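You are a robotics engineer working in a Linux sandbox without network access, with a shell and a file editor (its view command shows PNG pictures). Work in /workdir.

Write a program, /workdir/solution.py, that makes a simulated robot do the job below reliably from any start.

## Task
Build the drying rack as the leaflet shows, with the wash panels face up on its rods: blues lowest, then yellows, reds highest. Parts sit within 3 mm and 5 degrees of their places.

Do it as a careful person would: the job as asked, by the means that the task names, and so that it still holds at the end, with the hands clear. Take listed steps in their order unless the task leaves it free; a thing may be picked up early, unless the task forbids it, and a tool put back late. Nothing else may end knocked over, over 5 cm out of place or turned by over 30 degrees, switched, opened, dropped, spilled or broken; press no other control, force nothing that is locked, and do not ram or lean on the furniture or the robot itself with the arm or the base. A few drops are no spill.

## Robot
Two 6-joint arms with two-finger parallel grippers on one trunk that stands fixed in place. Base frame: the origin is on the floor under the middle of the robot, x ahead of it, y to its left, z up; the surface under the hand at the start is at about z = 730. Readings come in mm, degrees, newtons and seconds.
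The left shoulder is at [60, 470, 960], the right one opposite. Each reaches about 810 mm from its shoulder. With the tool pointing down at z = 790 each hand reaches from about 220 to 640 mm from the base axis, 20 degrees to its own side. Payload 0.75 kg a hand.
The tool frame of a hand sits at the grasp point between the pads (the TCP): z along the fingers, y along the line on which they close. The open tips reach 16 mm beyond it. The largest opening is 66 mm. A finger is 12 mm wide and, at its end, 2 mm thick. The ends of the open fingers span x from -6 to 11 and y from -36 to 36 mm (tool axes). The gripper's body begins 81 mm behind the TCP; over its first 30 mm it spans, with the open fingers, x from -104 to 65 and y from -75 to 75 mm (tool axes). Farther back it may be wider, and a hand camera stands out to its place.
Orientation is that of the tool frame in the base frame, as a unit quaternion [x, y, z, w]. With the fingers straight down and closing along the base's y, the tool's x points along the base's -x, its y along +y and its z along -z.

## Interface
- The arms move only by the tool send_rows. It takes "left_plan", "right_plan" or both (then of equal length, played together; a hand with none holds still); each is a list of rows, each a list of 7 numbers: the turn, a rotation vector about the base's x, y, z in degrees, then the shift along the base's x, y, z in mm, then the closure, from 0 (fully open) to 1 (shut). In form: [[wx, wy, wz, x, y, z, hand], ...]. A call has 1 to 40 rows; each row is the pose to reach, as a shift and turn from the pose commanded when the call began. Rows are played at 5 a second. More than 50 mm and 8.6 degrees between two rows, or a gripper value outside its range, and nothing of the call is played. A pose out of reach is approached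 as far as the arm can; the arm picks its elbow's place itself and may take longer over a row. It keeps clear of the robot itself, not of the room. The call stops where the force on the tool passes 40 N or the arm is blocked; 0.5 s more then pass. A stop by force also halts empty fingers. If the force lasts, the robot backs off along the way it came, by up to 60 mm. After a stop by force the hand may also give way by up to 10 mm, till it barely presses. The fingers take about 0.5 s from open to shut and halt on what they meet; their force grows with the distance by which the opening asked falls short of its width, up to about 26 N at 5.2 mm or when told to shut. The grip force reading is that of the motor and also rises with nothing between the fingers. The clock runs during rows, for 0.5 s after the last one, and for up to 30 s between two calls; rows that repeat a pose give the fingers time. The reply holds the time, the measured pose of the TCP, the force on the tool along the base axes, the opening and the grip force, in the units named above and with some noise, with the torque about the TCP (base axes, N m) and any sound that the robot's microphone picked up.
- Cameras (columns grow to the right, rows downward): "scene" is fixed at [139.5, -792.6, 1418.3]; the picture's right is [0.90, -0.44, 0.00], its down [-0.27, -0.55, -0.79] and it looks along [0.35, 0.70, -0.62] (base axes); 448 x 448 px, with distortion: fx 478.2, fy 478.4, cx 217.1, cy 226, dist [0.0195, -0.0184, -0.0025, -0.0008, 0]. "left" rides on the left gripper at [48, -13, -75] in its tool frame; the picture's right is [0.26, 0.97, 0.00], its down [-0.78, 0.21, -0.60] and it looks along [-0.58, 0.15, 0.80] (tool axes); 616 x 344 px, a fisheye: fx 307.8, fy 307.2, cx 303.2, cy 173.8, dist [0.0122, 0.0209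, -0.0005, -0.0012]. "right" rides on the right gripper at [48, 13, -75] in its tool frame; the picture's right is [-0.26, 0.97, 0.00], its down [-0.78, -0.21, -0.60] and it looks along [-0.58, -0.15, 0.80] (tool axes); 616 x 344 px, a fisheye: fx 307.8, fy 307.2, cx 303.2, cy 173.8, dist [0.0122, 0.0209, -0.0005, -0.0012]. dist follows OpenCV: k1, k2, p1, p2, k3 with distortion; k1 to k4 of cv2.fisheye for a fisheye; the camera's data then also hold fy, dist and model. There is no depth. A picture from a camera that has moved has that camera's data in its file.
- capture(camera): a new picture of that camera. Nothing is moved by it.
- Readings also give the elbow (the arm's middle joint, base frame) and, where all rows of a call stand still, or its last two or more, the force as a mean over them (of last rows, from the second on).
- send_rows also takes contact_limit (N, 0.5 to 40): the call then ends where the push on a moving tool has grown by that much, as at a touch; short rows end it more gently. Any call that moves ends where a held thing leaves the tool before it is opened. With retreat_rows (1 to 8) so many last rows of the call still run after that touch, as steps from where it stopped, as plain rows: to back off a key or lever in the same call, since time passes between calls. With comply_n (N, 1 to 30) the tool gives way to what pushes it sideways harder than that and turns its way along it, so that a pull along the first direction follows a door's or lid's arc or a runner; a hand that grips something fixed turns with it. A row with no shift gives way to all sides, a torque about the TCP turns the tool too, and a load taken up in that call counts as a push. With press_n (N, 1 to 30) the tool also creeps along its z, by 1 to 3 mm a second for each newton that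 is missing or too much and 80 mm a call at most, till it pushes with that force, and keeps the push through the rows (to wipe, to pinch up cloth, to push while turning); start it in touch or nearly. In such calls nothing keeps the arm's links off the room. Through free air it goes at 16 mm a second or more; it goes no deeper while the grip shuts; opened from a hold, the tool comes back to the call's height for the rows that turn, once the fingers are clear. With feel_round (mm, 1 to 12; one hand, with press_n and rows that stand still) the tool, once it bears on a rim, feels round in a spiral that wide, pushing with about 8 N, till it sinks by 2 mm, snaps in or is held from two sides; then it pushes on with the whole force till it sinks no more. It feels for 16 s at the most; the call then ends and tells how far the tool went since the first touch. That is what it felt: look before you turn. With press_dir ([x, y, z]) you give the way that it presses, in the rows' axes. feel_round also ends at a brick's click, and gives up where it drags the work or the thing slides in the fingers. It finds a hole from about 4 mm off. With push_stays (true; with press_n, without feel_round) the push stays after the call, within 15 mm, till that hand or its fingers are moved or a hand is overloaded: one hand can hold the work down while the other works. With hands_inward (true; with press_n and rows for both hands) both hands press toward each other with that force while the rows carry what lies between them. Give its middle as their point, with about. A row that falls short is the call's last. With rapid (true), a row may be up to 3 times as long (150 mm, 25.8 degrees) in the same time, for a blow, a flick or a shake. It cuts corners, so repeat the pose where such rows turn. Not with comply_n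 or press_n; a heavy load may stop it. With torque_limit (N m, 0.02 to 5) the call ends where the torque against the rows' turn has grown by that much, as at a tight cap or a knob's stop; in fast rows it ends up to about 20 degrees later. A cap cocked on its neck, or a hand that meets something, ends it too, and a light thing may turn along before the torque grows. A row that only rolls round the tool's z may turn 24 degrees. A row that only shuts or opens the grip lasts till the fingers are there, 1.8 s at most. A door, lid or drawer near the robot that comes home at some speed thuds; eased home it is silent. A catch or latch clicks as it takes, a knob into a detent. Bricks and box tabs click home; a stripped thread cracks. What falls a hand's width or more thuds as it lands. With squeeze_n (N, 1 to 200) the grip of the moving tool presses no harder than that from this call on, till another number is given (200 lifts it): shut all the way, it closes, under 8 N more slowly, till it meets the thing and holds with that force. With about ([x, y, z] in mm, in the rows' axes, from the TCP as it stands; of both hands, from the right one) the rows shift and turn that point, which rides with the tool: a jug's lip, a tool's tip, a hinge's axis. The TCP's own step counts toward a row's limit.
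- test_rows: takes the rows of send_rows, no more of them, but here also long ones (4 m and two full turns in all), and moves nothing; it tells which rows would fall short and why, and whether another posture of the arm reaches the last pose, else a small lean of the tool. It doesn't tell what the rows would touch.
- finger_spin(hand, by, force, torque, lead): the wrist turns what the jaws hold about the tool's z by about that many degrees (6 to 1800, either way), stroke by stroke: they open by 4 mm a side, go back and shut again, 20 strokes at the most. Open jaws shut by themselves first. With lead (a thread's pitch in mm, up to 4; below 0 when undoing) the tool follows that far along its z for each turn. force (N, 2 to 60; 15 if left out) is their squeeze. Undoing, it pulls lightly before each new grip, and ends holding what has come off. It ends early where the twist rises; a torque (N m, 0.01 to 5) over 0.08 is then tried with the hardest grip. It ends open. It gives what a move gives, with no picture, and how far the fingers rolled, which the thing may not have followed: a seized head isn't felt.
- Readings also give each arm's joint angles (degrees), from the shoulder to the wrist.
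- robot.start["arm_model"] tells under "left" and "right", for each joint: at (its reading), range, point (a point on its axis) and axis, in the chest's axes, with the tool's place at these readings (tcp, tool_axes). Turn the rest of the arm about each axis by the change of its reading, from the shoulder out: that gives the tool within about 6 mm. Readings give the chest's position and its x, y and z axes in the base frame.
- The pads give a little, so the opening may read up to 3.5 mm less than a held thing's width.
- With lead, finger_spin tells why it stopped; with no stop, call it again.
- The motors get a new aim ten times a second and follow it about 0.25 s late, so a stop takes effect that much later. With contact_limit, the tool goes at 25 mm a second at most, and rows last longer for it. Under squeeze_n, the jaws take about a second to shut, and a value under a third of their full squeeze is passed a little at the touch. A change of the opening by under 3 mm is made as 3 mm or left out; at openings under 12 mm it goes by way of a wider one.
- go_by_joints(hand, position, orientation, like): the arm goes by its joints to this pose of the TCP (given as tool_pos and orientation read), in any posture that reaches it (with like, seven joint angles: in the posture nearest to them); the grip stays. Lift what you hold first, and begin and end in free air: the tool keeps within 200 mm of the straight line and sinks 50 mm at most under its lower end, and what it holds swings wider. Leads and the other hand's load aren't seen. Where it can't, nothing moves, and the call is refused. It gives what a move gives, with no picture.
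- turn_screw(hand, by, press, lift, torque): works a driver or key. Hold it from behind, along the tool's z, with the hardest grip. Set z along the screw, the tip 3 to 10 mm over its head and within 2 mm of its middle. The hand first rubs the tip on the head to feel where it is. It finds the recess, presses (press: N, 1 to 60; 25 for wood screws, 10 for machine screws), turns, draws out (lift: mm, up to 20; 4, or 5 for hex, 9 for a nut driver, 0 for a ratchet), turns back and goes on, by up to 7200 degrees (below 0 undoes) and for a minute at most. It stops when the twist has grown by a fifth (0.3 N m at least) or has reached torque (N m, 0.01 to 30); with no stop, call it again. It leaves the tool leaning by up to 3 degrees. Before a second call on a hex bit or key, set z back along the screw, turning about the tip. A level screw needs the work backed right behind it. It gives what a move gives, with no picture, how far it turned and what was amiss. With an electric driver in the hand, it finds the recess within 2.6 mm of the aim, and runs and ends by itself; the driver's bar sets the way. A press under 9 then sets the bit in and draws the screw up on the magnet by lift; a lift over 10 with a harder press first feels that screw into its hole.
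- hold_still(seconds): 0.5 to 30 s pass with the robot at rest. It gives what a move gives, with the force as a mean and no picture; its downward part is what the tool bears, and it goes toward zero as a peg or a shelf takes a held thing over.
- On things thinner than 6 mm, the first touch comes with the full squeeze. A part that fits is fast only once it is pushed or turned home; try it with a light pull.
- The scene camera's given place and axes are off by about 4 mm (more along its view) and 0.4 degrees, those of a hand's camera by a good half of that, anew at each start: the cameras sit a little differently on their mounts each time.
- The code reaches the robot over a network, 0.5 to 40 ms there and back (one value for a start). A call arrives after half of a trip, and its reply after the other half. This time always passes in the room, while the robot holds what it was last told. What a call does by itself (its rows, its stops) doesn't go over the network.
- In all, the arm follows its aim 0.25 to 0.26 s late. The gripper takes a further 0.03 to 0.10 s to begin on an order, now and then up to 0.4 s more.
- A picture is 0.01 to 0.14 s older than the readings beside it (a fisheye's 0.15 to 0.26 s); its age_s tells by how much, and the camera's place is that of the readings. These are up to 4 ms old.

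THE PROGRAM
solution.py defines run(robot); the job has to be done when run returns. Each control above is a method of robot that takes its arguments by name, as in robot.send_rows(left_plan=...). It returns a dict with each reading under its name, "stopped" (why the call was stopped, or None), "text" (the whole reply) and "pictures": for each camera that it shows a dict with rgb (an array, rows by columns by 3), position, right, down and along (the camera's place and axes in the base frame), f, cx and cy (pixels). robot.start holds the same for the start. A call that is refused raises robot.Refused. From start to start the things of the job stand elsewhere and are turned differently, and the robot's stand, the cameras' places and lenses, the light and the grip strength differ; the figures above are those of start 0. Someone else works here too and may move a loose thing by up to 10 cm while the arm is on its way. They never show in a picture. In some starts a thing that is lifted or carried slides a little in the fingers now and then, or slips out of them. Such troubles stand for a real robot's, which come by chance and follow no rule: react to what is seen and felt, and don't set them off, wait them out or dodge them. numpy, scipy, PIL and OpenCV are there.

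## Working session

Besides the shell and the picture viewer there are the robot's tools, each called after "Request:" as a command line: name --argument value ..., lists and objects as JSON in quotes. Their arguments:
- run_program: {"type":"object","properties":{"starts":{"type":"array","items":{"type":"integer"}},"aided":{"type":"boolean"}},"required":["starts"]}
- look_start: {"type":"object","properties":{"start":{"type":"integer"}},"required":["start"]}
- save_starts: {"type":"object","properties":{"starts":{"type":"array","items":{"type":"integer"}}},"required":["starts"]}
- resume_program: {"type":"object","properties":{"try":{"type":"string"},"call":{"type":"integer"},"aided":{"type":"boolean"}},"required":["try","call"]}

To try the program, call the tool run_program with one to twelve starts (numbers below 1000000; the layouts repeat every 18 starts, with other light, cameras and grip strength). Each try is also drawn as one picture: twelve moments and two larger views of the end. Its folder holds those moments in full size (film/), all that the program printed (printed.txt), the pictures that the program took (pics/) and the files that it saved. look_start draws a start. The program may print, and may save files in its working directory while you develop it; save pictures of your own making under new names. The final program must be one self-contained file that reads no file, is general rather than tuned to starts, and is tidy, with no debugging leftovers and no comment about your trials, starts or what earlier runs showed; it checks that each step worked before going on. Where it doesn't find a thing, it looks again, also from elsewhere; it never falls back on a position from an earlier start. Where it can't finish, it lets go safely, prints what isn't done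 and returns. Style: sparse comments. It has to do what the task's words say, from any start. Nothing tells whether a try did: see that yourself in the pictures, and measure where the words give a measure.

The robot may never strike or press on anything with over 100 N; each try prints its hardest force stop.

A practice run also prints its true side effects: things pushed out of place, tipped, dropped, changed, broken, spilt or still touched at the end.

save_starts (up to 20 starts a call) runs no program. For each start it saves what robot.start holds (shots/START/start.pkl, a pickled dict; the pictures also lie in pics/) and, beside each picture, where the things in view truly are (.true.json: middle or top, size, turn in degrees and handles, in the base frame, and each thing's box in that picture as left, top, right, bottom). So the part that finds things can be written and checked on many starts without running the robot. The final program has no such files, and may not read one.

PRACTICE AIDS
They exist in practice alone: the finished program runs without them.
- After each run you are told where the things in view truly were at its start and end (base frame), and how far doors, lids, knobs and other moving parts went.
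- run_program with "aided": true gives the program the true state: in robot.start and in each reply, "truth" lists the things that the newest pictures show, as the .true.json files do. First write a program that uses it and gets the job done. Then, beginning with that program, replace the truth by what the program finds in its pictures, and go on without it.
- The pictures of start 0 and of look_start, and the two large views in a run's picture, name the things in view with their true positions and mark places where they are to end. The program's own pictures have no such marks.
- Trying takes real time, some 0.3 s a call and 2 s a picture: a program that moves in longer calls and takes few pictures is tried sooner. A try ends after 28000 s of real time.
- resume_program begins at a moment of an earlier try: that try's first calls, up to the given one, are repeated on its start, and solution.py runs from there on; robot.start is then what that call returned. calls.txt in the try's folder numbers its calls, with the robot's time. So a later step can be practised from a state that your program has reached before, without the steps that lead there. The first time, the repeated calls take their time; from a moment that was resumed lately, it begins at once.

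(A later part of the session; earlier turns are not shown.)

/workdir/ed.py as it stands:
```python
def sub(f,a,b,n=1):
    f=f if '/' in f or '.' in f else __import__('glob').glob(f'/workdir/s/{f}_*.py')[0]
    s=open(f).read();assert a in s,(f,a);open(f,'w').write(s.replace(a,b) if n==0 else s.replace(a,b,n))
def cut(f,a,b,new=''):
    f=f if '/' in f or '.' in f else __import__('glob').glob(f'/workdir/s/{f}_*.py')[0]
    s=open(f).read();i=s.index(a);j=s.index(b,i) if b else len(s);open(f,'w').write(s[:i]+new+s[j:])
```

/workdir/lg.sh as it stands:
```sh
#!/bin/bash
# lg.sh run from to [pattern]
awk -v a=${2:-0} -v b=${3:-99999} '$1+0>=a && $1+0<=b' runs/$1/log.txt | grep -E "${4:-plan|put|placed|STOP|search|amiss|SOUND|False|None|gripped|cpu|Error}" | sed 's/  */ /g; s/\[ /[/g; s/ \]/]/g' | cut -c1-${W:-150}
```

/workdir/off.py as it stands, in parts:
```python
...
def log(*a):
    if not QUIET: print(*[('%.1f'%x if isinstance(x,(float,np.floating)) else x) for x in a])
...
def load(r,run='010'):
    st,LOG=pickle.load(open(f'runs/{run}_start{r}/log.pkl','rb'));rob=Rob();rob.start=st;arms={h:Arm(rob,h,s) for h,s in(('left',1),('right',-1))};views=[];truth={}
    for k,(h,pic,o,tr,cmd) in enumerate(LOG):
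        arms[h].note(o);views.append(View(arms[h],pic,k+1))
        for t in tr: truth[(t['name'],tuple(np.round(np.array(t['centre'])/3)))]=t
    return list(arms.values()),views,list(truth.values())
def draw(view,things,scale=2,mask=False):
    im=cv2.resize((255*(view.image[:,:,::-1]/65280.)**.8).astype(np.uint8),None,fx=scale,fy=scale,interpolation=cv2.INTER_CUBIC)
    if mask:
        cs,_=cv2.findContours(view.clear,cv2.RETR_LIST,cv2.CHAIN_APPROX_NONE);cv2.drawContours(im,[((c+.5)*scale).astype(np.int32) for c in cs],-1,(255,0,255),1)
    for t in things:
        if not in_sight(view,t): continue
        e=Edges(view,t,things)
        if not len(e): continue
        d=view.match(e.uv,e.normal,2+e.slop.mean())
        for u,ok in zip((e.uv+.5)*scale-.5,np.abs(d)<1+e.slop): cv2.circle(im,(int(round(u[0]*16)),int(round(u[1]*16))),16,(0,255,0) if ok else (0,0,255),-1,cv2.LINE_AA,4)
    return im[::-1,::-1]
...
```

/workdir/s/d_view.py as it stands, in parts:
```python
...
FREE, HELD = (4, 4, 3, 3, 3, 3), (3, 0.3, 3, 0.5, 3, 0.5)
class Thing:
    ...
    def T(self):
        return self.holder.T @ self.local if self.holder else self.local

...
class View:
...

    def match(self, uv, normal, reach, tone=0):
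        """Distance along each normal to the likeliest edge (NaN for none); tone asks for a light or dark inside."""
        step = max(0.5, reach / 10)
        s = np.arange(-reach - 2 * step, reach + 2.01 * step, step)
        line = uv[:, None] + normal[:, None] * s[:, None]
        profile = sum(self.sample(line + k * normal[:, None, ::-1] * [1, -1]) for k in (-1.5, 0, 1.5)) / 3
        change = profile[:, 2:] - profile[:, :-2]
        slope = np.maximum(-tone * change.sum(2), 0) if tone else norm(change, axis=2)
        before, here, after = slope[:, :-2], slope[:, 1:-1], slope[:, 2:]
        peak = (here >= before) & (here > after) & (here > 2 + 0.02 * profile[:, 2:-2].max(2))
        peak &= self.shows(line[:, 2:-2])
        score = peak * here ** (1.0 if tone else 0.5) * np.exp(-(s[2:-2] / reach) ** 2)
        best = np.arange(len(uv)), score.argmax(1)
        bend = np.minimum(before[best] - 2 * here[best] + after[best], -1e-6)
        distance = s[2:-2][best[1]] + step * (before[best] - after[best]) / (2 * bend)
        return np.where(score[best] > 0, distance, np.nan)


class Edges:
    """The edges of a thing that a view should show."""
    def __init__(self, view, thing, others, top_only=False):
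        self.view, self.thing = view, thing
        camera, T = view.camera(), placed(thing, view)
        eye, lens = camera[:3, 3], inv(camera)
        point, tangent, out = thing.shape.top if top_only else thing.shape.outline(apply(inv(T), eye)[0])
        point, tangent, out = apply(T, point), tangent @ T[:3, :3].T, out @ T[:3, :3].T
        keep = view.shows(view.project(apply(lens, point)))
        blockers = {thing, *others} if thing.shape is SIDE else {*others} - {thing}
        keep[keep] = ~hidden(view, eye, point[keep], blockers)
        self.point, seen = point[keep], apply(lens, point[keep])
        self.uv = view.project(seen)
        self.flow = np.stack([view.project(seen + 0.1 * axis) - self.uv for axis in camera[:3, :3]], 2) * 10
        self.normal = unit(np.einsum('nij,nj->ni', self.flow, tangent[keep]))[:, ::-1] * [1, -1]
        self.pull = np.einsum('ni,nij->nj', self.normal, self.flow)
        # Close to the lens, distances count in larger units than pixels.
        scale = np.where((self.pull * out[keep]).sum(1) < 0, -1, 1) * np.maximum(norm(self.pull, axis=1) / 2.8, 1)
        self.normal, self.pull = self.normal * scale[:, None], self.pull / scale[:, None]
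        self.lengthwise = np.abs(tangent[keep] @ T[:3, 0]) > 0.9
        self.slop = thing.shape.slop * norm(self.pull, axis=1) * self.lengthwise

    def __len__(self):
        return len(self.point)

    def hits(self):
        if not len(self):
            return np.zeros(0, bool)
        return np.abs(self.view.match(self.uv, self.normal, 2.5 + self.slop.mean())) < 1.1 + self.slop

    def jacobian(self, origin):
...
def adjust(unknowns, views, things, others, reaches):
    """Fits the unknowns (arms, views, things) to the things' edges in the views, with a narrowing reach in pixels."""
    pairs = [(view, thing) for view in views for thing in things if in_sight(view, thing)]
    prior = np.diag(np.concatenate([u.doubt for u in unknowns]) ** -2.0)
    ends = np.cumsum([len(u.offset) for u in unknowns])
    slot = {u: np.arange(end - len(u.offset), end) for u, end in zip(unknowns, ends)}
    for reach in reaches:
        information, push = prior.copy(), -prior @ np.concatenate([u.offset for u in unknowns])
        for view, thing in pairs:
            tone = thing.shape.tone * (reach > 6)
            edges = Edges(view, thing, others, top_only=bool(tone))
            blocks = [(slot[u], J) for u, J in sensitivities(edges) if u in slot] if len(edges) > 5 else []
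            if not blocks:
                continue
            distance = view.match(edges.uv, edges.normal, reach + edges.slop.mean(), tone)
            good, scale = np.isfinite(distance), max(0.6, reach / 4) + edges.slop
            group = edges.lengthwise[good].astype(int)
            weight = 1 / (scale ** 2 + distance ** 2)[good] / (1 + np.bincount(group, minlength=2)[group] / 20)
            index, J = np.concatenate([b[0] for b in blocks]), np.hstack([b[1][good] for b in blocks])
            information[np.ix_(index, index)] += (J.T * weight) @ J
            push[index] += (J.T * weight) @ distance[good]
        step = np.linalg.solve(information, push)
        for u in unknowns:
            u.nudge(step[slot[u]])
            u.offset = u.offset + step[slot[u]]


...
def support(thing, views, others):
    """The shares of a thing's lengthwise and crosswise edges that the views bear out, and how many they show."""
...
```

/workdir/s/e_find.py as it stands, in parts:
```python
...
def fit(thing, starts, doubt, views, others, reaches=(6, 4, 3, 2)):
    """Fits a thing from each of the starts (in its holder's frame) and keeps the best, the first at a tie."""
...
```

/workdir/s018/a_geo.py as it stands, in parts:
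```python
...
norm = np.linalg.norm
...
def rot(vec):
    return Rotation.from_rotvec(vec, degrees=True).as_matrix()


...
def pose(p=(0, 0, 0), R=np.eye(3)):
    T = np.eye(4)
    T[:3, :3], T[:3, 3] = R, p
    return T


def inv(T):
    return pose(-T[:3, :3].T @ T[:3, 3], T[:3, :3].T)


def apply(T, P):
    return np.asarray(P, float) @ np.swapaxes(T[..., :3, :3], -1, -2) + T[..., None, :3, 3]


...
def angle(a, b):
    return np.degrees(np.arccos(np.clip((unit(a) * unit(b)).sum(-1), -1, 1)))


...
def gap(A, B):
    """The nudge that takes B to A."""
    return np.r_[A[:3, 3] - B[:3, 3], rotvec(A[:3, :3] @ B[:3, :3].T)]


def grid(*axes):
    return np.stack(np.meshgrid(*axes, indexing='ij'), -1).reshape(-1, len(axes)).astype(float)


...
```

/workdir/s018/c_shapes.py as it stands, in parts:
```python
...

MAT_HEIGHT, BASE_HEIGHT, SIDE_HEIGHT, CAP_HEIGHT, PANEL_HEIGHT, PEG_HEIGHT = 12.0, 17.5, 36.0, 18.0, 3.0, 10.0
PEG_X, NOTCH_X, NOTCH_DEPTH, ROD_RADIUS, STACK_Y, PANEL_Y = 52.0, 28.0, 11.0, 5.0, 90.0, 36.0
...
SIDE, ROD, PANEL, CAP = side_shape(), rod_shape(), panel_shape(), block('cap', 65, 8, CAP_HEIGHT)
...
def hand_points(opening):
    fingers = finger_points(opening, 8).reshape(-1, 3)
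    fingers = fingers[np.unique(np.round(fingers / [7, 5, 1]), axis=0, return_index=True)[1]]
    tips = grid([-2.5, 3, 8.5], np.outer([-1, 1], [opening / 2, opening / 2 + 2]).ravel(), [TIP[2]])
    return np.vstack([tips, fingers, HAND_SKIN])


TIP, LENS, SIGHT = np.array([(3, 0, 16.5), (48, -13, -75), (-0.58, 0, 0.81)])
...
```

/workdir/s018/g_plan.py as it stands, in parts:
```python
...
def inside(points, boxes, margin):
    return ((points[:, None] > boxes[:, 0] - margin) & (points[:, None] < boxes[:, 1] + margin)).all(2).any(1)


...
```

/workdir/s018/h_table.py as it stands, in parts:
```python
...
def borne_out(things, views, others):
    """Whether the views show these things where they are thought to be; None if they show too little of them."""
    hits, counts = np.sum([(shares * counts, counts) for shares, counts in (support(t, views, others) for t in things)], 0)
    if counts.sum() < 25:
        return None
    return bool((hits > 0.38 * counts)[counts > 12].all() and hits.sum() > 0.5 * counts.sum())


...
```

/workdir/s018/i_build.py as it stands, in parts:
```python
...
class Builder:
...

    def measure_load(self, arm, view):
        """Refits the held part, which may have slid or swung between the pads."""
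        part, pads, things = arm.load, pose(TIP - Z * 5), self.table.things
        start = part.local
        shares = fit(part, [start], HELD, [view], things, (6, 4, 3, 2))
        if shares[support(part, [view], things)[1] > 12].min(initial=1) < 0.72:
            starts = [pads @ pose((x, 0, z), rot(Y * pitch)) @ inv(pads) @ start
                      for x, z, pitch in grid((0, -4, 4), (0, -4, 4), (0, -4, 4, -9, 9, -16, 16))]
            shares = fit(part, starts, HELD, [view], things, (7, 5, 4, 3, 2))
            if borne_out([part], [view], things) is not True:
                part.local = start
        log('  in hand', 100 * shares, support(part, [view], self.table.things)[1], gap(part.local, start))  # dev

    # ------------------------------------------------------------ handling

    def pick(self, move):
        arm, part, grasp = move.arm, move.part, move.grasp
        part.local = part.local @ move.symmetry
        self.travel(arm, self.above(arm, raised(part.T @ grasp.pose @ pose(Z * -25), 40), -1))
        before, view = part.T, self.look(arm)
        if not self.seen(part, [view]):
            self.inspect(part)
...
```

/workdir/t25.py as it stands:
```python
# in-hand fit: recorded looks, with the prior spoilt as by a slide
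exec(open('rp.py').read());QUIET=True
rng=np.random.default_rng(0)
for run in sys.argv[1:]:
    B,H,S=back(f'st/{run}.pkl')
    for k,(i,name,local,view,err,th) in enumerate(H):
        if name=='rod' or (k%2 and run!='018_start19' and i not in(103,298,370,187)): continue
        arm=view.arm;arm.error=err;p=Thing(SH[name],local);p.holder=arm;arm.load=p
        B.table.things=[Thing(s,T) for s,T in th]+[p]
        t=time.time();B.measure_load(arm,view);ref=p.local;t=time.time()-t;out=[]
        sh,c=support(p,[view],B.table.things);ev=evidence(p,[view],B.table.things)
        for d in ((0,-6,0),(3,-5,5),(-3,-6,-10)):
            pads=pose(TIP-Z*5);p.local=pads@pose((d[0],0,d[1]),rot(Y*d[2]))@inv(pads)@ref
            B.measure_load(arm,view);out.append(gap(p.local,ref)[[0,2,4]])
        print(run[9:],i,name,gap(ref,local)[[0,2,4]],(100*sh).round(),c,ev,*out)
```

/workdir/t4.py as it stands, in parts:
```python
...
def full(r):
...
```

View /workdir/v/a.png

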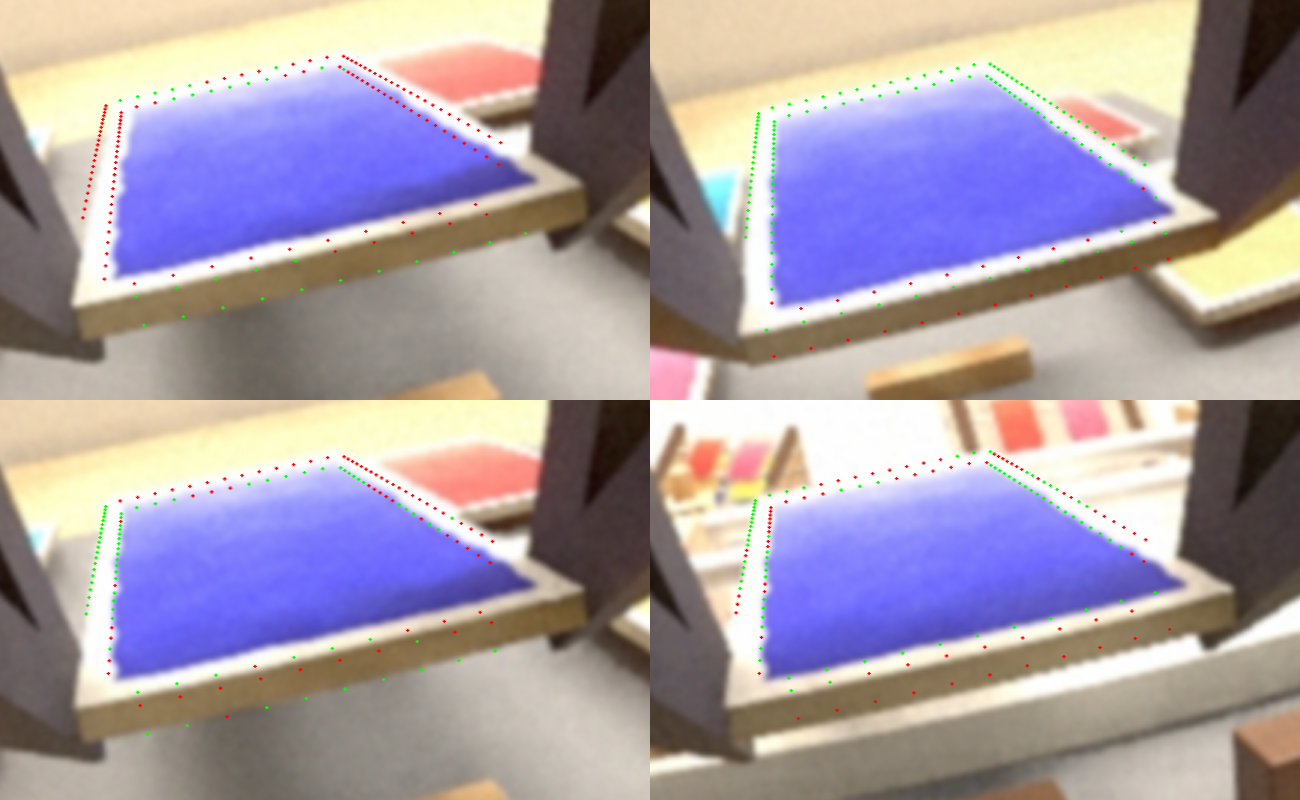

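```bash
cd /workdir; export OMP_NUM_THREADS=1; cat > e2.py <<'E'
from ed import *
sub('d','''    def match(self, uv, normal, reach, tone=0):
        """Distance along each normal to the likeliest edge (NaN for none); tone asks for a light or dark inside."""''',
'''    def match(self, uv, normal, reach, tone, greed):
        """Distance along each normal to the likeliest edge (NaN for none); a tone asks for a light or dark inside."""''')
sub('d','''        slope = np.maximum(-tone * change.sum(2), 0) if tone else norm(change, axis=2)
''','''        slope = norm(change, axis=2) * (tone[:, None] * change.sum(2) <= 0)
''')
sub('d','here ** (1.0 if tone else 0.5)','here ** greed')
sub('d','''        self.slop = thing.shape.slop * norm(self.pull, axis=1) * self.lengthwise
''','''        self.slop = thing.shape.slop * norm(self.pull, axis=1) * self.lengthwise
        self.tone, self.greed = np.full(len(self), thing.shape.tone * top_only), 1.0 if top_only else 0.5
        if thing.shape is PANEL:
            self.tone = -np.sign((self.pull * (toward_margin(apply(inv(T), self.point)) @ T[:3, :3].T)).sum(1))
''')
sub('d','''    def hits(self):
        if not len(self):
            return np.zeros(0, bool)
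        return np.abs(self.view.match(self.uv, self.normal, 2.5 + self.slop.mean())) < 1.1 + self.slop
''','''    def match(self, reach):
        return self.view.match(self.uv, self.normal, reach + self.slop.mean(), self.tone, self.greed)

    def hits(self):
        return np.abs(self.match(2.5)) < 1.1 + self.slop if len(self) else np.zeros(0, bool)
''')
sub('d','''            tone = thing.shape.tone * (reach > 6)
            edges = Edges(view, thing, others, top_only=bool(tone))
''','''            edges = Edges(view, thing, others, top_only=reach > 6 and thing.shape.tone != 0)
''')
sub('d','view.match(edges.uv, edges.normal, reach + edges.slop.mean(), tone)','edges.match(reach)')
sub('c','''MAT_HEIGHT, BASE_HEIGHT''','''def toward_margin(points):
    """For points on the edges of a panel's face: the way to its white margin."""
    on_rim = (np.abs(points[:, :2]) > PANEL.high[:2] - 0.1).any(1)
    return points * [1, 1, 0] * (np.where(on_rim, -1, 1) * (points[:, 2] > PANEL_HEIGHT - 0.1))[:, None]


MAT_HEIGHT, BASE_HEIGHT''')
cut('i','    def measure_load','    # ------------------------------------------------------------ handling','''    def measure_load(self, arm, view):
        """Refits the held part, which may have slid or swung between the pads."""
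        part, pads, things = arm.load, pose(TIP - Z * 5), self.table.things
        if part.shape is ROD:
            return
        start, down = part.local, -arm.T[2, :3] * [1, 0, 1]
        shares = fit(part, [start], HELD, [view], things, (4, 3, 2))
        if shares[support(part, [view], things)[1] > 12].min(initial=1) < 0.72:
            starts = [pads @ pose(down * drop, rot(Y * pitch)) @ inv(pads) @ start
                      for drop, pitch in grid((0, 3, 6, 9, -3), (0, -5, 5, -11, 11))]
            shares = fit(part, [part.local] + starts, HELD, [view], things, (7, 5, 4, 3, 2))
            if borne_out([part], [view], things) is not True:
                part.local = start
        log('  in hand', 100 * shares, support(part, [view], self.table.things)[1], gap(part.local, start))  # dev

''')
sub('off.py',"d=view.match(e.uv,e.normal,2+e.slop.mean())","d=e.match(2)")
sub('t25.py',"for d in ((0,-6,0),(3,-5,5),(-3,-6,-10)):","for d in ((6,0),(5,5),(8,-9)):")
sub('t25.py',"pose((d[0],0,d[1]),rot(Y*d[2]))","pose(arm.T[2,:3]*d[0],rot(Y*d[1]))")
sub('t25.py',"arm.error=err;","arm.error=err;arm.q=view.q;")
sub('t25.py',"        t=time.time();","        if k and H[k-1][0]>i-3 and H[k-1][1]==name: p.local=local=H[k-1][2]\n        t=time.time();")
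sub('t25.py',"(k%2 and run!='018_start19' and i not in(103,298,370,187))","(name=='side' and i not in(103,187,105,200,276))")
E
python e2.py; python t25.py 018_start19 018_start10 > v/o1.txt & python t25.py 018_start0 018_start2 > v/o2.txt; wait; cat v/o1.txt v/o2.txt | sed 's/  */ /g; s/\[ /[/g; s/ \]/]/g'
```

```text
19 227 panel [-0.5 0.1 -0.] [84. 57.] [93. 54.] 58.5 [-0. 0.1 -0.] [-0.4 0.3 0.] [-0.1 0.1 -0.1]
19 229 panel [-0. -0.2 0.2] [83. 57.] [93. 54.] 52.5 [-0. 0. -0.] [-0. -0. 0.] [-4.1 3.8 0.8]
19 268 panel [0.8 -1.2 0.3] [89. 45.] [91. 54.] 50.5 [0. -0. 0.] [-0.1 0. 0.] [-3.7 3.4 1.]
19 270 panel [-0.2 -0.5 -0.2] [83. 52.] [93. 54.] 51.5 [-4.6 4.1 0.5] [-0.4 0.3 -0.1] [-4.3 4.1 0.7]
19 287 panel [0.4 -2.1 -0.4] [91. 48.] [95. 59.] 59.0 [-0. 0. -0.] [-0.1 0.1 0.] [-3.5 3.2 1.]
19 289 panel [-0.9 -0.7 -0.8] [97. 67.] [95. 59.] 78.5 [-0.1 0.2 -0.] [-0.2 0.2 0.] [-4. 3.7 0.7]
19 341 panel [-1.6 0.5 -0.3] [80. 62.] [93. 54.] 55.0 [-0.1 0.1 -0.] [-0.2 0.1 0.] [-4.2 3.9 0.7]
19 343 panel [-0.6 -0.3 0.1] [72. 41.] [92. 54.] 37.5 [2.9 -2.4 -0.9] [-0.1 0. -0.] [-3.4 3. 1.1]
19 374 panel [0.8 -1.9 0.] [94. 45.] [94. 54.] 51.5 [3. -2.6 -0.8] [-0.1 0. 0.] [-4.2 3.9 0.9]
19 376 panel [1.9 -2.8 0.7] [67. 57.] [92. 54.] 48.0 [0. -0.1 -0.] [0.1 -0.1 0.] [-3.8 3.5 1.]
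10 219 panel [-0.2 0.1 0.1] [88. 68.] [75. 63.] 73.0 [0.1 0. -0.2] [-0.1 0.1 0.] [-0.1 0.2 -0.]
10 221 panel [0. 0. 0.] [10. 15.] [76. 63.] -38.0 [-4. -4.5 0.] [-4.8 -6.1 15.3] [-6.7 -7.6 -9.]
0 103 side [-0.3 5.5 -1.1] [91. 95.] [32. 40.] 62.5 [-0.3 0.1 -0.4] [0.2 -0.1 0.4] [-0.3 0.4 -0.2]
0 206 panel [-1.7 0.1 -0.3] [85. 83.] [86. 52.] 103.0 [-0.1 0.1 -0.] [-0.1 0.1 -0.] [-0.5 0.2 0.2]
0 208 panel [-1.8 0.4 -0.3] [76. 72.] [87. 52.] 83.0 [-0.3 0.2 0.] [-0.1 0.1 -0.] [-0.5 0.3 0.2]
0 224 panel [-1.2 -0.1 0.1] [88. 96.] [78. 24.] 88.5 [-0. 0. 0.] [-0. 0. -0.] [-0.2 0.1 0.1]
0 226 panel [-1.3 -0.1 0.1] [78. 88.] [78. 24.] 73.5 [-0. -0.1 0.1] [-0.1 -0.2 0.3] [-0.2 -0. 0.2]
0 276 side [0.9 -0.9 0.4] [80. 79.] [44. 26.] 44.5 [-0.5 0.9 -0.4] [-0.4 0.5 -0.3] [-0.6 0.7 -0.5]
0 296 panel [-1. -0.5 0.2] [78. 96.] [79. 24.] 77.5 [-0.1 0. 0.] [-0.1 0. 0.] [0. 0.1 -0.2]
0 298 panel [0.5 6. 0.3] [88. 96.] [79. 24.] 89.5 [-0.4 -0.2 0.6] [-0.3 -0. 0.3] [-0.3 -0.1 0.4]
0 314 panel [-0.2 -0.8 0.] [76. 69.] [84. 53.] 78.0 [-0. -0. -0.] [-0. -0.1 0.1] [0.2 -0.2 1.]
0 316 panel [-0.6 -0.9 0.1] [79. 85.] [85. 52.] 95.0 [-0. -0. 0.] [-0. -0.1 0.1] [-0. 0. -0.]
0 368 panel [-1.4 0.1 -0.5] [84. 84.] [87. 48.] 101.0 [-0.3 0.2 0.1] [-0.2 0.2 0.] [-0.6 0.4 0.1]
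0 370 panel [-0.3 1.1 4.4] [71. 72.] [85. 52.] 76.5 [-0.1 0.2 -0.1] [-0.1 0. -0.] [-0.3 0.3 0.3]
0 391 panel [-1.7 -0.4 -0.3] [86. 80.] [88. 39.] 98.5 [-0.2 0.1 0.1] [-0.2 -0.1 0.3] [-0.3 -0.1 0.3]
0 393 panel [-1.7 -0.5 -0.] [69. 81.] [88. 40.] 77.5 [-0.1 0.3 -0.2] [-0.2 -0.1 0.4] [-0.1 0. 0.]
2 103 side [0.1 0.1 0.6] [91. 85.] [41. 31.] 55.5 [0.2 -0.3 0.2] [0.2 -0.2 0.1] [0.1 -0.1 0.1]
2 105 side [0.4 2.9 3.] [98. 69.] [41. 30.] 54.5 [0.2 0.2 0.3] [0.1 0.1 0.2] [0. 0.4 0.4]
2 187 side [3.9 3.3 0.3] [89. 62.] [44. 30.] 44.5 [0.3 -0.4 0.1] [0.4 -0.6 0.1] [-0.4 -2.3 3.7]
2 200 side [0.7 -2.9 0.3] [88. 88.] [31. 15.] 34.0 [-4.4 -2.7 -0.2] [2.7 1.9 -0.3] [-7.5 -1.3 -8.5]
```

```bash
cd /workdir; export OMP_NUM_THREADS=1; cat t8.py; cat oor.py; cat t10.py
```

```text
exec(open('off.py').read())
for r in map(int,sys.argv[1:]) if sys.argv[1:] else RUNS:
    t0=time.time();arms,views,truth=load(r);tb=Table(arms);L=[];log=lambda *a:L.append(a)
    tb.calibrate(views);tb.find_leaflet(views);d=tb.find_all(views,tb.area());tb.refine(views);tb.name_panels(views);tb.note_stands()
    print(r,L[0][1],'leaflet',gap(inv(tb.base.T)@tb.fixtures[0].T,np.eye(4))[[0,1,5]],'%.0fs'%(time.time()-t0),len(tb.things),len(tb.stands),d)
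    print('  ',' '.join('%s%s(%d/%d/%d)'%('*' if a[6] else '',a[1][0],*a[2],a[3]) for a in L if a[0]=='  found' and (not a[6] or a[2].min()<68 or a[3]<45)))
    print('  ',[(a[1][:4],int(a[2])) for a in L if a[0]=='panel'])
    pickle.dump(([a.error for a in arms],[(t.shape.name,t.local,t.colour) for t in tb.things+tb.fixtures]),open(f'v/full{r}.pkl','wb'))
    P=[(t,min(truth,key=lambda u:norm(np.array(u['centre'])[:2]-t.middle[:2]))) for t in tb.things[2:]]
    P=[(t,np.array(u['centre'])[:2]) for t,u in P if norm(np.array(u['centre'])[:2]-t.middle[:2])<15 and (t.shape is not SIDE or u['tilt']==0)]
    A=lambda p:np.array([[1,0,-p[1]/1000],[0,1,p[0]/1000]])
    Q=[(t,u) for t,u in P if t.shape is not ROD];x=np.linalg.lstsq(np.vstack([A(u) for t,u in Q]),np.concatenate([t.middle[:2]-u for t,u in Q]),rcond=None)[0]
    print('   rods',*[t.middle[:2]-u-A(u)@x for t,u in P if t.shape is ROD],'others sd',np.std([t.middle[:2]-u-A(u)@x for t,u in Q],0))
    print('   ',[tuple(a[2].astype(int))+(int(a[3]),) for a in L if a[0]=='  found' and a[1]=='rod'].__repr__().replace('np.int64',''))
import pickle,sys,glob,re,numpy as np
for d in sorted(glob.glob(f'runs/{sys.argv[1]}_*')):
    try: st,rec=pickle.load(open(d+'/rec.pkl','rb'))
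    except Exception: continue
    for i,(n,k,o) in enumerate(rec):
        for l in o.get('text','').splitlines():
            if 'out of reach' in l or 'short' in l:
                h=l.split()[0];print(d[5:],i+1,o.get(h+'_tool_pos'),np.delete(o.get(h+'_joint angles',[0]*7),2).round(),l.split('(',1)[-1][:110])
exec(open('off.py').read())
# planner dry run on the surveyed starts
for r in [int(a) for a in sys.argv[1:]] or RUNS:
    tb,views,truth=restore(r);B=Builder(tb.arms[0].robot);B.arms=tb.arms;B.table=tb;QUIET=True;t0=time.time();out=[]
    try:
        while step:=next((s for s in B.steps if any(x not in B.filled() for x in s)),None):
            slot,parts=B.next_move(step);arm,part,grasp=B.choose(slot,parts,[])
            part.holder,part.local,arm.load,arm.grasp=arm,inv(grasp.pose),part,grasp
            T,final=B.destination(arm,slot);arm.load=None;part.set(T)
            g=gap(grasp.pose,pose(R=DOWN));out.append('%s%s%d/%d%s'%(arm.name[0].upper(),part.shape.name[0],g[0],-g[4],'' if final else '*'))
            if len(out)>60: break
    except Stuck as e: out.append(repr(e))
    print(r,len(out),'%.0fs'%(time.time()-t0),*out)
```

```bash
cd /workdir; export OMP_NUM_THREADS=1; (python t8.py 0 19 38 61 80 > v/o1.txt 2>&1 &  python t8.py 100 120 140 161 > v/o2.txt 2>&1; wait); cat v/o1.txt v/o2.txt | grep -vE "^    \[\(|^   \[\(" | sed 's/  */ /g; s/\[ /[/g; s/ \]/]/g' | cut -c1-170; python oor.py 018 | cut -c1-200
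```

```text
0 [76.5 87.6] leaflet [138.6 68.7 3.2] 24s 22 12 []
 s(56/36/41) s(58/31/41) s(51/37/39)
 rods [-0.5 -0.] [0.7 -0.1] [1.1 -0.5] [-1. -0.2] [-0.6 -0.2] others sd [0.1 0.3]
19 [85.1 87.8] leaflet [163.5 48.4 4.1] 23s 22 12 []
 *p(84/67/43) *s(87/85/43) s(64/35/33) s(54/38/37) s(53/31/36) *s(75/71/32)
 rods [-0.2 0.] [-0.1 0.] [1.7 0.3] [-0.2 -0.4] [0.5 0.2] others sd [0.1 0.3]
38 [83.4 86.6] leaflet [158.5 50.6 4.1] 25s 22 12 []
 s(63/40/39) s(59/42/36) s(57/30/34)
 rods [0.9 0.3] [0.5 0.1] [0.9 0.5] [0.3 0.1] [-0.7 -0.1] others sd [0.1 0.2]
61 [84.1 89.] leaflet [159.3 44.2 0.] 15s 22 12 []
 *r(96/67/91) *r(113/57/88)
 rods [0.1 -0.3] [-0.5 -0.4] [0.8 -0.6] [0.6 -0.3] [1.1 -0.4] others sd [0.1 0.2]
80 [84.9 84.7] leaflet [123.1 77.6 0.] 26s 22 12 []
 *s(82/84/43) s(57/36/40) s(58/34/41) s(51/27/36)
 rods [-0.1 0.1] [0. -0.] [-0.3 -0.1] [-0.6 -0.2] [-0.4 -0.4] [-0.6 -0.4] others sd [0.1 0.3]
100 [87.8 93.3] leaflet [152.6 105.3 -7.5] 24s 22 12 []
 s(58/40/41) s(57/40/39) s(55/26/39)
 rods [0.1 -0.4] [0.3 -0.5] [0.2 -0.4] [0.2 -0.1] [0.1 -0.2] others sd [0.1 0.1]
120 [92. 81.4] leaflet [156.3 -67.2 -5.5] 14s 22 12 []
 
 rods [0.2 0.2] [0.7 0.2] [1.3 0.3] [-0.3 0.] [1.6 -0.3] others sd [0.1 0.2]
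140 [85.6 88.8] leaflet [164.1 -6.8 -5.4] 25s 22 12 []
 s(59/37/42) s(57/36/37) s(53/28/38) *r(103/65/89)
 rods [1.1 -0.1] [0.5 -0.1] [0.2 -0.2] [-0.9 -0.3] [0.8 0.5] others sd [0.1 0.2]
161 [90.9 91.7] leaflet [164. -10.5 4.1] 26s 22 12 []
 s(70/38/43) s(70/34/39) s(65/30/40) s(59/30/37) *s(83/89/41) *s(84/84/34)
 rods [-1.3 -0.2] [-1.4 -0.1] [-0.2 0.2] [1.6 -0.3] [0.5 0.2] others sd [0.1 0.2]
018_start10 151 [258.9, -172.8, 805.7] [ 72.  18. 130. -59.  36. 124.] row 4: the arm would meet the robot's body; short by 12.0 mm and 0.0 degrees)
018_start10 152 [258.9, -172.9, 805.5] [ 72.  18. 130. -59.  36. 124.] row 1: the arm would meet the robot's body; short by 12.0 mm and 1.0 degrees)
018_start10 153 [258.9, -173.1, 805.4] [ 72.  18. 130. -59.  36. 124.] row 1: the arm would meet the robot's body; short by 20.0 mm and 2.0 degrees)
018_start10 154 [258.8, -177.4, 803.6] [ 72.  18. 131. -59.  36. 125.] row 1: the arm would meet the robot's body; short by 10.0 mm and 1.0 degrees)
018_start10 155 [261.3, -195.1, 801.5] [ 71.  17. 133. -59.  36. 124.] row 7: the arm would meet the robot's body; short by 6.0 mm and 1.0 degrees)
018_start10 156 [261.5, -199.8, 801.4] [ 71.  17. 133. -58.  36. 123.] row 6: the arm would meet the robot's body; short by 4.0 mm and 0.0 degrees)
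018_start10 157 [261.2, -205.2, 800.9] [ 70.  16. 134. -58.  36. 123.] row 6: the arm would meet the robot's body; short by 4.0 mm and 0.0 degrees)
018_start10 158 [262.6, -208.2, 801.7] [ 70.  16. 135. -59.  36. 124.] row 7: the arm would meet the robot's body; short by 6.0 mm and 1.0 degrees)
018_start10 159 [261.1, -213.3, 801.4] [ 70.  15. 135. -59.  36. 123.] row 6: the arm would meet the robot's body; short by 3.0 mm and 0.0 degrees)
018_start10 160 [259.5, -218.9, 801.4] [ 70.  15. 136. -59.  36. 124.] row 6: the arm would meet the robot's body; short by 5.0 mm and 1.0 degrees)
018_start10 161 [260.5, -224.9, 801.8] [ 69.  14. 137. -60.  36. 124.] row 6: the arm would meet the robot's body; short by 4.0 mm and 0.0 degrees)
018_start10 162 [260.6, -224.7, 801.8] [ 69.  14. 137. -60.  36. 124.] row 1: the arm would meet the robot's body; short by 13.0 mm and 1.0 degrees)
018_start10 165 [260.0, -212.7, 803.1] [ 70.  14. 137. -64.  34. 128.] row 6: the arm would meet the robot's body; short by 3.0 mm and 0.0 degrees)
018_start10 166 [260.1, -212.3, 803.1] [ 70.  14. 137. -64.  34. 128.] row 1: the arm would meet the robot's body; short by 5.0 mm and 1.0 degrees)
018_start10 167 [260.7, -215.3, 802.1] [ 70.  14. 137. -63.  34. 127.] row 7: the arm would meet the robot's body; short by 4.0 mm and 0.0 degrees)
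018_start10 168 [261.4, -220.6, 801.5] [ 69.  14. 138. -62.  34. 126.] row 6: the arm would meet the robot's body; short by 3.0 mm and 0.0 degrees)
018_start10 169 [261.0, -224.6, 802.1] [ 69.  14. 138. -62.  34. 126.] row 6: the arm would meet the robot's body; short by 4.0 mm and 0.0 degrees)
018_start10 170 [259.4, -228.0, 802.6] [ 69.  13. 139. -62.  34. 126.] row 6: the arm would meet the robot's body; short by 3.0 mm and 0.0 degrees)
018_start10 171 [259.9, -233.7, 802.5] [ 68.  13. 140. -62.  34. 125.] row 6: the arm would meet the robot's body; short by 3.0 mm and 0.0 degrees)
018_start10 172 [261.2, -237.6, 801.8] [ 68.  13. 140. -63.  34. 126.] row 7: the arm would meet the robot's body; short by 5.0 mm and 1.0 degrees)
018_start10 173 [261.8, -241.0, 801.5] [ 68.  12. 141. -64.  34. 126.] row 7: the arm would meet the robot's body; short by 6.0 mm and 1.0 degrees)
018_start10 174 [261.8, -240.8, 801.6] [ 68.  12. 141. -64.  34. 126.] row 1: the arm would meet the robot's body; short by 14.0 mm and 1.0 degrees)
018_start10 177 [258.1, -227.3, 804.2] [ 70.  12. 141. -68.  33. 132.] row 8: the arm would meet the robot's body; short by 4.0 mm and 0.0 degrees)
018_start10 178 [258.3, -230.8, 803.0] [ 69.  12. 140. -65.  33. 128.] row 5: the arm would meet the robot's body; short by 3.0 mm and 0.0 degrees)
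018_start10 179 [258.5, -235.3, 803.1] [ 68.  12. 141. -64.  33. 127.] row 6: the arm would meet the robot's body; short by 4.0 mm and 0.0 degrees)
018_start10 180 [258.7, -239.8, 802.8] [ 68.  12. 142. -65.  33. 127.] row 6: the arm would meet the robot's body; short by 4.0 mm and 1.0 degrees)
018_start10 181 [260.8, -246.5, 802.0] [ 67.  12. 142. -64.  33. 127.] row 6: the arm would meet the robot's body; short by 4.0 mm and 0.0 degrees)
018_start10 182 [259.8, -253.1, 802.6] [ 67.  11. 143. -65.  34. 128.] row 6: the arm would meet the robot's body; short by 4.0 mm and 1.0 degrees)
018_start10 183 [259.4, -256.9, 802.9] [ 67.  11. 144. -65.  33. 127.] row 6: the arm would meet the robot's body; short by 3.0 mm and 0.0 degrees)
018_start10 184 [258.8, -260.8, 803.2] [ 66.  10. 145. -66.  33. 128.] row 7: the arm would meet the robot's body; short by 6.0 mm and 1.0 degrees)
018_start10 185 [260.3, -265.0, 802.5] [ 66.  10. 146. -68.  32. 129.] row 6: the arm would meet the robot's body; short by 3.0 mm and 0.0 degrees)
018_start10 186 [260.3, -264.7, 802.4] [ 66.  10. 146. -68.  32. 129.] row 1: the arm would meet the robot's body; short by 13.0 mm and 1.0 degrees)
018_start10 189 [258.3, -249.1, 804.2] [ 67.  10. 145. -72.  31. 134.] row 9: the arm would meet the robot's body; short by 5.0 mm and 1.0 degrees)
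018_start10 190 [258.7, -254.3, 803.1] [ 67.  10. 145. -69.  32. 131.] row 5: the arm would meet the robot's body; short by 6.0 mm and 0.0 degrees)
018_start10 191 [259.2, -258.0, 803.0] [ 66.  10. 145. -68.  32. 130.] row 7: the arm would meet the robot's body; short by 5.0 mm and 1.0 degrees)
018_start10 192 [259.7, -264.0, 802.8] [ 66.  10. 146. -68.  32. 130.] row 6: the arm would meet the robot's body; short by 4.0 mm and 0.0 degrees)
018_start10 193 [259.0, -267.5, 802.7] [ 66.   9. 146. -68.  32. 130.] row 6: the arm would meet the robot's body; short by 3.0 mm and 0.0 degrees)
018_start10 194 [259.9, -273.1, 802.8] [ 65.   9. 147. -70.  32. 130.] row 6: the arm would meet the robot's body; short by 4.0 mm and 0.0 degrees)
018_start10 195 [258.5, -277.7, 803.2] [ 65.   8. 148. -69.  31. 130.] row 7: the arm would meet the robot's body; short by 6.0 mm and 1.0 degrees)
018_start10 196 [259.5, -282.9, 802.9] [ 64.   8. 149. -70.  31. 130.] row 6: the arm would meet the robot's body; short by 4.0 mm and 0.0 degrees)
018_start10 197 [259.6, -287.1, 802.5] [ 64.   8. 149. -71.  31. 131.] row 6: the arm would meet the robot's body; short by 3.0 mm and 0.0 degrees)
018_start10 198 [259.6, -286.9, 802.6] [ 64.   8. 149. -71.  31. 131.] row 1: the arm would meet the robot's body; short by 13.0 mm and 1.0 degrees)
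018_start10 220 [210.0, -172.1, 822.9] [ 87.  17. 133. -64.  48. 141.] row 7: the arm would meet the robot's body; short by 16.0 mm and 0.0 degrees)
018_start7 797 [252.0, 333.0, 769.5] [ 44.  14. 141. -18.  34. -31.] row 3: the arm would meet the robot's body; short by 6.0 mm and 0.0 degrees)
018_start7 801 [251.9, 331.4, 769.6] [ 44.  14. 140. -17.  34. -32.] row 3: the arm would meet the robot's body; short by 6.0 mm and 0.0 degrees)
018_start7 805 [252.2, 332.3, 770.6] [ 44.  14. 141. -18.  34. -31.] row 3: the arm would meet the robot's body; short by 7.0 mm and 0.0 degrees)
018_start7 809 [252.0, 331.6, 769.7] [ 44.  14. 140. -18.  34. -31.] row 3: the arm would meet the robot's body; short by 7.0 mm and 0.0 degrees)
018_start7 914 [252.9, 357.3, 768.0] [ 39.  13. 144. -19.  32. -34.] row 3: the arm would meet the robot's body; short by 6.0 mm and 0.0 degrees)
018_start7 918 [252.7, 357.7, 768.7] [ 39.  13. 144. -20.  32. -34.] row 3: the arm would meet the robot's body; short by 5.0 mm and 0.0 degrees)
018_start7 922 [253.7, 355.2, 766.6] [ 40.  14. 143. -20.  32. -33.] row 3: the arm would meet the robot's body; short by 3.0 mm and 0.0 degrees)
018_start7 926 [252.6, 357.7, 769.4] [ 39.  13. 144. -20.  32. -33.] row 3: the arm would meet the robot's body; short by 6.0 mm and 0.0 degrees)
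018_start7 937 [255.4, 327.7, 762.0] [ 49.  21. 135. -24.  42. -22.] row 1: the arm would meet the robot's body; short by 6.0 mm and 0.0 degrees)
018_start7 938 [255.0, 328.1, 761.8] [ 49.  21. 135. -24.  42. -22.] row 1: the arm would meet the robot's body; short by 11.0 mm and 1.0 degrees)
018_start7 939 [255.0, 328.2, 761.8] [ 49.  21. 135. -24.  42. -22.] row 1: the arm would meet the robot's body; short by 31.0 mm and 2.0 degrees)
018_start7 940 [254.9, 328.3, 761.8] [ 49.  20. 135. -24.  42. -22.] row 1: the arm would meet the robot's body; short by 23.0 mm and 2.0 degrees)
018_start7 941 [254.9, 328.4, 761.8] [ 49.  20. 135. -24.  42. -22.] row 1: the arm would meet the robot's body; short by 21.0 mm and 2.0 degrees)
018_start7 942 [254.9, 328.5, 761.8] [ 49.  20. 135. -24.  42. -22.] row 1: the arm would meet the robot's body; short by 20.0 mm and 2.0 degrees)
018_start7 943 [254.8, 328.6, 761.8] [ 49.  20. 135. -24.  42. -22.] row 1: the arm would meet the robot's body; short by 21.0 mm and 2.0 degrees)
018_start7 944 [255.0, 329.1, 762.0] [ 49.  20. 135. -24.  42. -22.] row 1: the arm would meet the robot's body; short by 20.0 mm and 2.0 degrees)
018_start7 945 [255.0, 329.2, 762.0] [ 49.  20. 135. -24.  42. -22.] row 1: the arm would meet the robot's body; short by 21.0 mm and 2.0 degrees)
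018_start7 946 [254.9, 329.3, 762.1] [ 49.  20. 135. -24.  42. -22.] row 1: the arm would meet the robot's body; short by 20.0 mm and 2.0 degrees)
018_start7 947 [254.9, 329.4, 762.1] [ 49.  20. 135. -24.  42. -22.] row 1: the arm would meet the robot's body; short by 20.0 mm and 2.0 degrees)
018_start7 948 [254.8, 329.5, 762.1] [ 49.  20. 135. -24.  42. -22.] row 2: the arm would meet the robot's body; short by 4.0 mm and 0.0 degrees)
018_start7 950 [252.4, 329.5, 761.7] [ 49.  20. 135. -24.  42. -22.] row 1: the arm would meet the robot's body; short by 12.0 mm and 0.0 degrees)
018_start7 1005 [243.2, 333.9, 775.7] [ 50.  17. 137. -22.  45. -24.] row 6: the arm would meet the robot's body; short by 3.0 mm and 0.0 degrees)
018_start7 1006 [243.0, 335.8, 776.3] [ 50.  17. 137. -22.  45. -24.] row 6: the arm would meet the robot's body; short by 4.0 mm and 0.0 degrees)
018_start7 1007 [243.4, 334.2, 775.8] [ 50.  17. 137. -22.  45. -23.] row 8: the arm would meet the robot's body; short by 5.0 mm and 0.0 degrees)
018_start7 1009 [243.4, 336.0, 776.1] [ 50.  17. 137. -22.  45. -23.] row 9: the arm would meet the robot's body; short by 5.0 mm and 1.0 degrees)
018_start7 1010 [243.8, 335.4, 776.0] [ 50.  17. 137. -22.  45. -24.] row 9: the arm would meet the robot's body; short by 4.0 mm and 0.0 degrees)
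018_start7 1011 [244.1, 333.5, 775.6] [ 50.  17. 136. -22.  45. -23.] row 9: the arm would meet the robot's body; short by 4.0 mm and 1.0 degrees)
018_start7 1012 [242.1, 336.2, 776.3] [ 50.  17. 137. -22.  45. -23.] row 9: the arm would meet the robot's body; short by 6.0 mm and 1.0 degrees)
018_start7 1013 [244.0, 335.4, 776.3] [ 50.  17. 137. -22.  45. -23.] row 9: the arm would meet the robot's body; short by 3.0 mm and 0.0 degrees)
018_start7 1014 [243.9, 334.6, 776.4] [ 50.  17. 137. -22.  45. -23.] row 9: the arm would meet the robot's body; short by 4.0 mm and 0.0 degrees)
018_start7 1015 [244.1, 334.5, 775.5] [ 50.  17. 137. -22.  45. -23.] row 1: the arm would meet the robot's body; short by 3.0 mm and 0.0 degrees)
```

```bash
cd /workdir; export OMP_NUM_THREADS=1; cat > t27.py <<'E'
exec(open('off.py').read())
R=[]
for d in sorted(glob.glob('runs/018_*')):
    st,rec=pickle.load(open(d+'/rec.pkl','rb'))
    for i,(n,k,o) in enumerate(rec):
        if n!='send_rows': continue
        h='left' if 'left_plan' in k else 'right';T=pose(o[h+'_tool_pos'],Rotation.from_quat(o[h+'_orientation']).as_matrix())
        P=apply(T,hand_points(round(o[h+'_opening'])));e=np.maximum(P[:,[0,2]]-[176,835],0);j=norm(e,axis=1).argmin()
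        R.append((norm(e[j]),"robot's body" in o['text'],d[9:],i+1,P[j],hand_points(round(o[h+'_opening']))[j],angle(T[:3,2],-Z)))
for flag in (True,False):
    S=sorted([r for r in R if r[1]==flag],key=lambda r:r[0]);print(flag,len(S))
    for r in (S[::9]+S[-2:] if flag else S[:36:3]): print('  %.0f'%r[0],*r[2:6],'%.0f'%r[6])
E
python t27.py
```

```text
True 74
  0 start10 151 [ 165.9 -197.2  828.1] [ 66. -25. -69.] 32
  0 start10 160 [ 166.1 -238.3  826.9] [ 66. -25. -69.] 31
  0 start10 171 [ 166.7 -254.   827.9] [ 66. -25. -69.] 31
  0 start10 182 [ 166.3 -272.4  827.6] [ 66. -25. -69.] 32
  0 start10 193 [ 165.8 -288.1  827.8] [ 66. -25. -69.] 31
  0 start7 805 [173.4 289.9 832.7] [-30. -76. -72.] 12
  0 start7 940 [175.4 271.  826.9] [-30.  -76.  -84.7] 22
  0 start7 950 [173.4 272.  827.2] [-30.  -76.  -84.7] 22
  0 start7 1014 [165.5 281.1 829.9] [-30. -76. -72.] 23
  0 start7 1014 [165.5 281.1 829.9] [-30. -76. -72.] 23
  0 start7 1015 [165.6 281.2 828.9] [-30. -76. -72.] 23
False 2660
  0 start10 216 [ 163.3 -221.2  834.7] [  45.  -45. -140.] 42
  0 start17 488 [ 161.4 -310.4  834.8] [ 66. -25. -69.] 43
  0 start7 185 [169.2  79.5 833.9] [ 15. -76. -72.] 12
  0 start7 188 [171.5  52.8 834. ] [-15. -76. -72.] 12
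  0 start7 536 [171.8 -11.  834.8] [-30. -76. -72.] 2
  0 start7 549 [172.8  21.3 833.1] [-30. -76. -72.] 1
  0 start7 619 [173.4  77.5 832.9] [  0. -76. -72.] 12
  0 start7 935 [175.9 276.1 831.4] [-30. -76. -72.] 22
  0 start7 1008 [166.5 281.7 829.9] [-30. -76. -72.] 23
  0 start7 535 [171.3 -10.3 835.5] [-30. -76. -72.] 2
  2 start7 1004 [174.  278.7 836.6] [-30. -76. -72.] 22
  3 start10 240 [ 178.7 -197.2  791.8] [ 66. -25. -93.] 42
```

```bash
cd /workdir; W=110 ./lg.sh 018_start0 197 268 'seen rod|placed|put|settle' | head -48; W=110 ./lg.sh 018_start17 120 330 'seen rod|placed|plan' | cut -c1-90| head -60
```

```text
197 seen rod True [129.8 85.9] [82. 48.] [0. -0.4 0. -0. -0. 0.]
197 seen rod True [130.4 118.1] [144. 48.] [-0. 0.7 -0. -0. 0. 0.]
197 placed [0. -0.9 0. -0. 0. 0.]
201 settle [-2.2 0.6 -0.9 -0.5 0.1 0.5]
202 settle [0.3 0.3 0.1 0.2 -0. -0.1]
210 settle [0.2 -0.4 -1.8 -0.2 0.1 -0.1]
211 settle [0.4 0.2 -1.2 0. -0. -0.1]
211 put [-0.4 -0.2 2.2 -0. 0. 0.1]
216 seen rod True [121.9 109.3] [36. 24.] [0. 0.9 -0. -0. -0. 0.]
216 seen rod True [124.9 131.8] [65. 11.] [0. 1. 0. 0. 0. -0.]
216 placed [-0.9 -0.2 0.2 0.1 -0. -0.1]
220 settle [-0.4 1. 0.7 0. -0.2 0.]
228 settle [-0.3 -0.7 -1.2 0. -0.1 -0.3]
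229 settle [-0.9 -0.3 -1.3 -0.1 0.3 -0.1]
230 settle [-1.4 -0.9 -1.2 -0.3 0.3 0.1]
231 settle [-0.8 -0.5 -1.1 -0.2 0.1 0.2]
231 put [0.8 0.5 2.1 0.2 -0.1 -0.2]
236 seen rod True [121. 124.8] [33. 35.] [0.1 0.5 -0. -0. 0. -0.]
236 seen rod True [129.4 155.3] [40. 35.] [0.1 0.4 -0. -0. -0. -0.]
236 placed [0.1 1.5 0.2 0.1 -0.1 -0.1]
241 settle [0.3 -0.4 -0.5 0.2 0.1 -0.6]
249 settle [1.6 2. -0.7 -0. 0.4 -0.1]
250 settle [-0.2 -0.2 0.2 -0.1 -0.1 0.1]
251 put [-0.1 0.8 2.5 0.3 0.1 -0.1]
256 seen rod True [122.9 96.9] [14. 24.] [-0.4 2.2 -0. -0. -0. 0.]
256 seen rod True [112.5 121.7] [6. 24.] [0. -0.3 0. 0. 0. -0.]
262 seen rod True [120.4 86.7] [52. 81.] [-0. -0.7 -0. 0. -0. -0.]
268 seen rod True [103.4 103.] [115. 118.] [0.1 -0.5 0. 0. 0. 0.]
268 placed [1.3 0.2 -0.2 -0. 0. 0.7]
138 placed [0.4 0.6 0. 0. -0.1 -0.1]
138 plan the far rod, 48 mm up 7.8 True left from [300.6 5.1 753.5] grasp [0.9 0. 10.4 0. 
141 seen rod True [101.8 87.8] [71. 12.] [0.2 0.1 -0. 0. 0. -0.]
175 seen rod True [125.4 89.1] [86. 48.] [-0.1 -0.1 -0. -0. -0. 0.]
175 placed [-0.1 0.1 -0. -0. 0. 0.]
175 plan the near rod, 48 mm up 6.6 True left from [338.9 5.1 753.5] grasp [0.9 0. 10.4 0.
178 seen rod True [87.2 110.8] [71. 12.] [1.2 0.2 -0. 0. -0. 0.3]
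259 seen rod True [117.9 108.7] [121. 36.] [-0.1 -0. -0.2 -0.1 0. -0.1]
259 placed [340. 5.3 753.2]
259 plan the near rod, 48 mm up 6.8 True right from [340. 5.3 753.2] grasp [0.9 0. 10.4 0.
261 seen rod True [127.2 87.8] [69. 12.] [0.3 -0. 0. -0. -0. 0.5]
308 seen rod True [100. 94.3] [55. 23.] [-0. -0.1 -0. 0. -0. -0.]
308 seen rod True [118.1 78.3] [70. 24.] [0. 0.1 -0. -0. -0. 0.]
308 placed [-0. -0.8 -0. 0. 0. -0.]
308 plan the left ultramarine panel, 52 mm up 18.4 True right from [365.8 -279.1 753.6] gr
```

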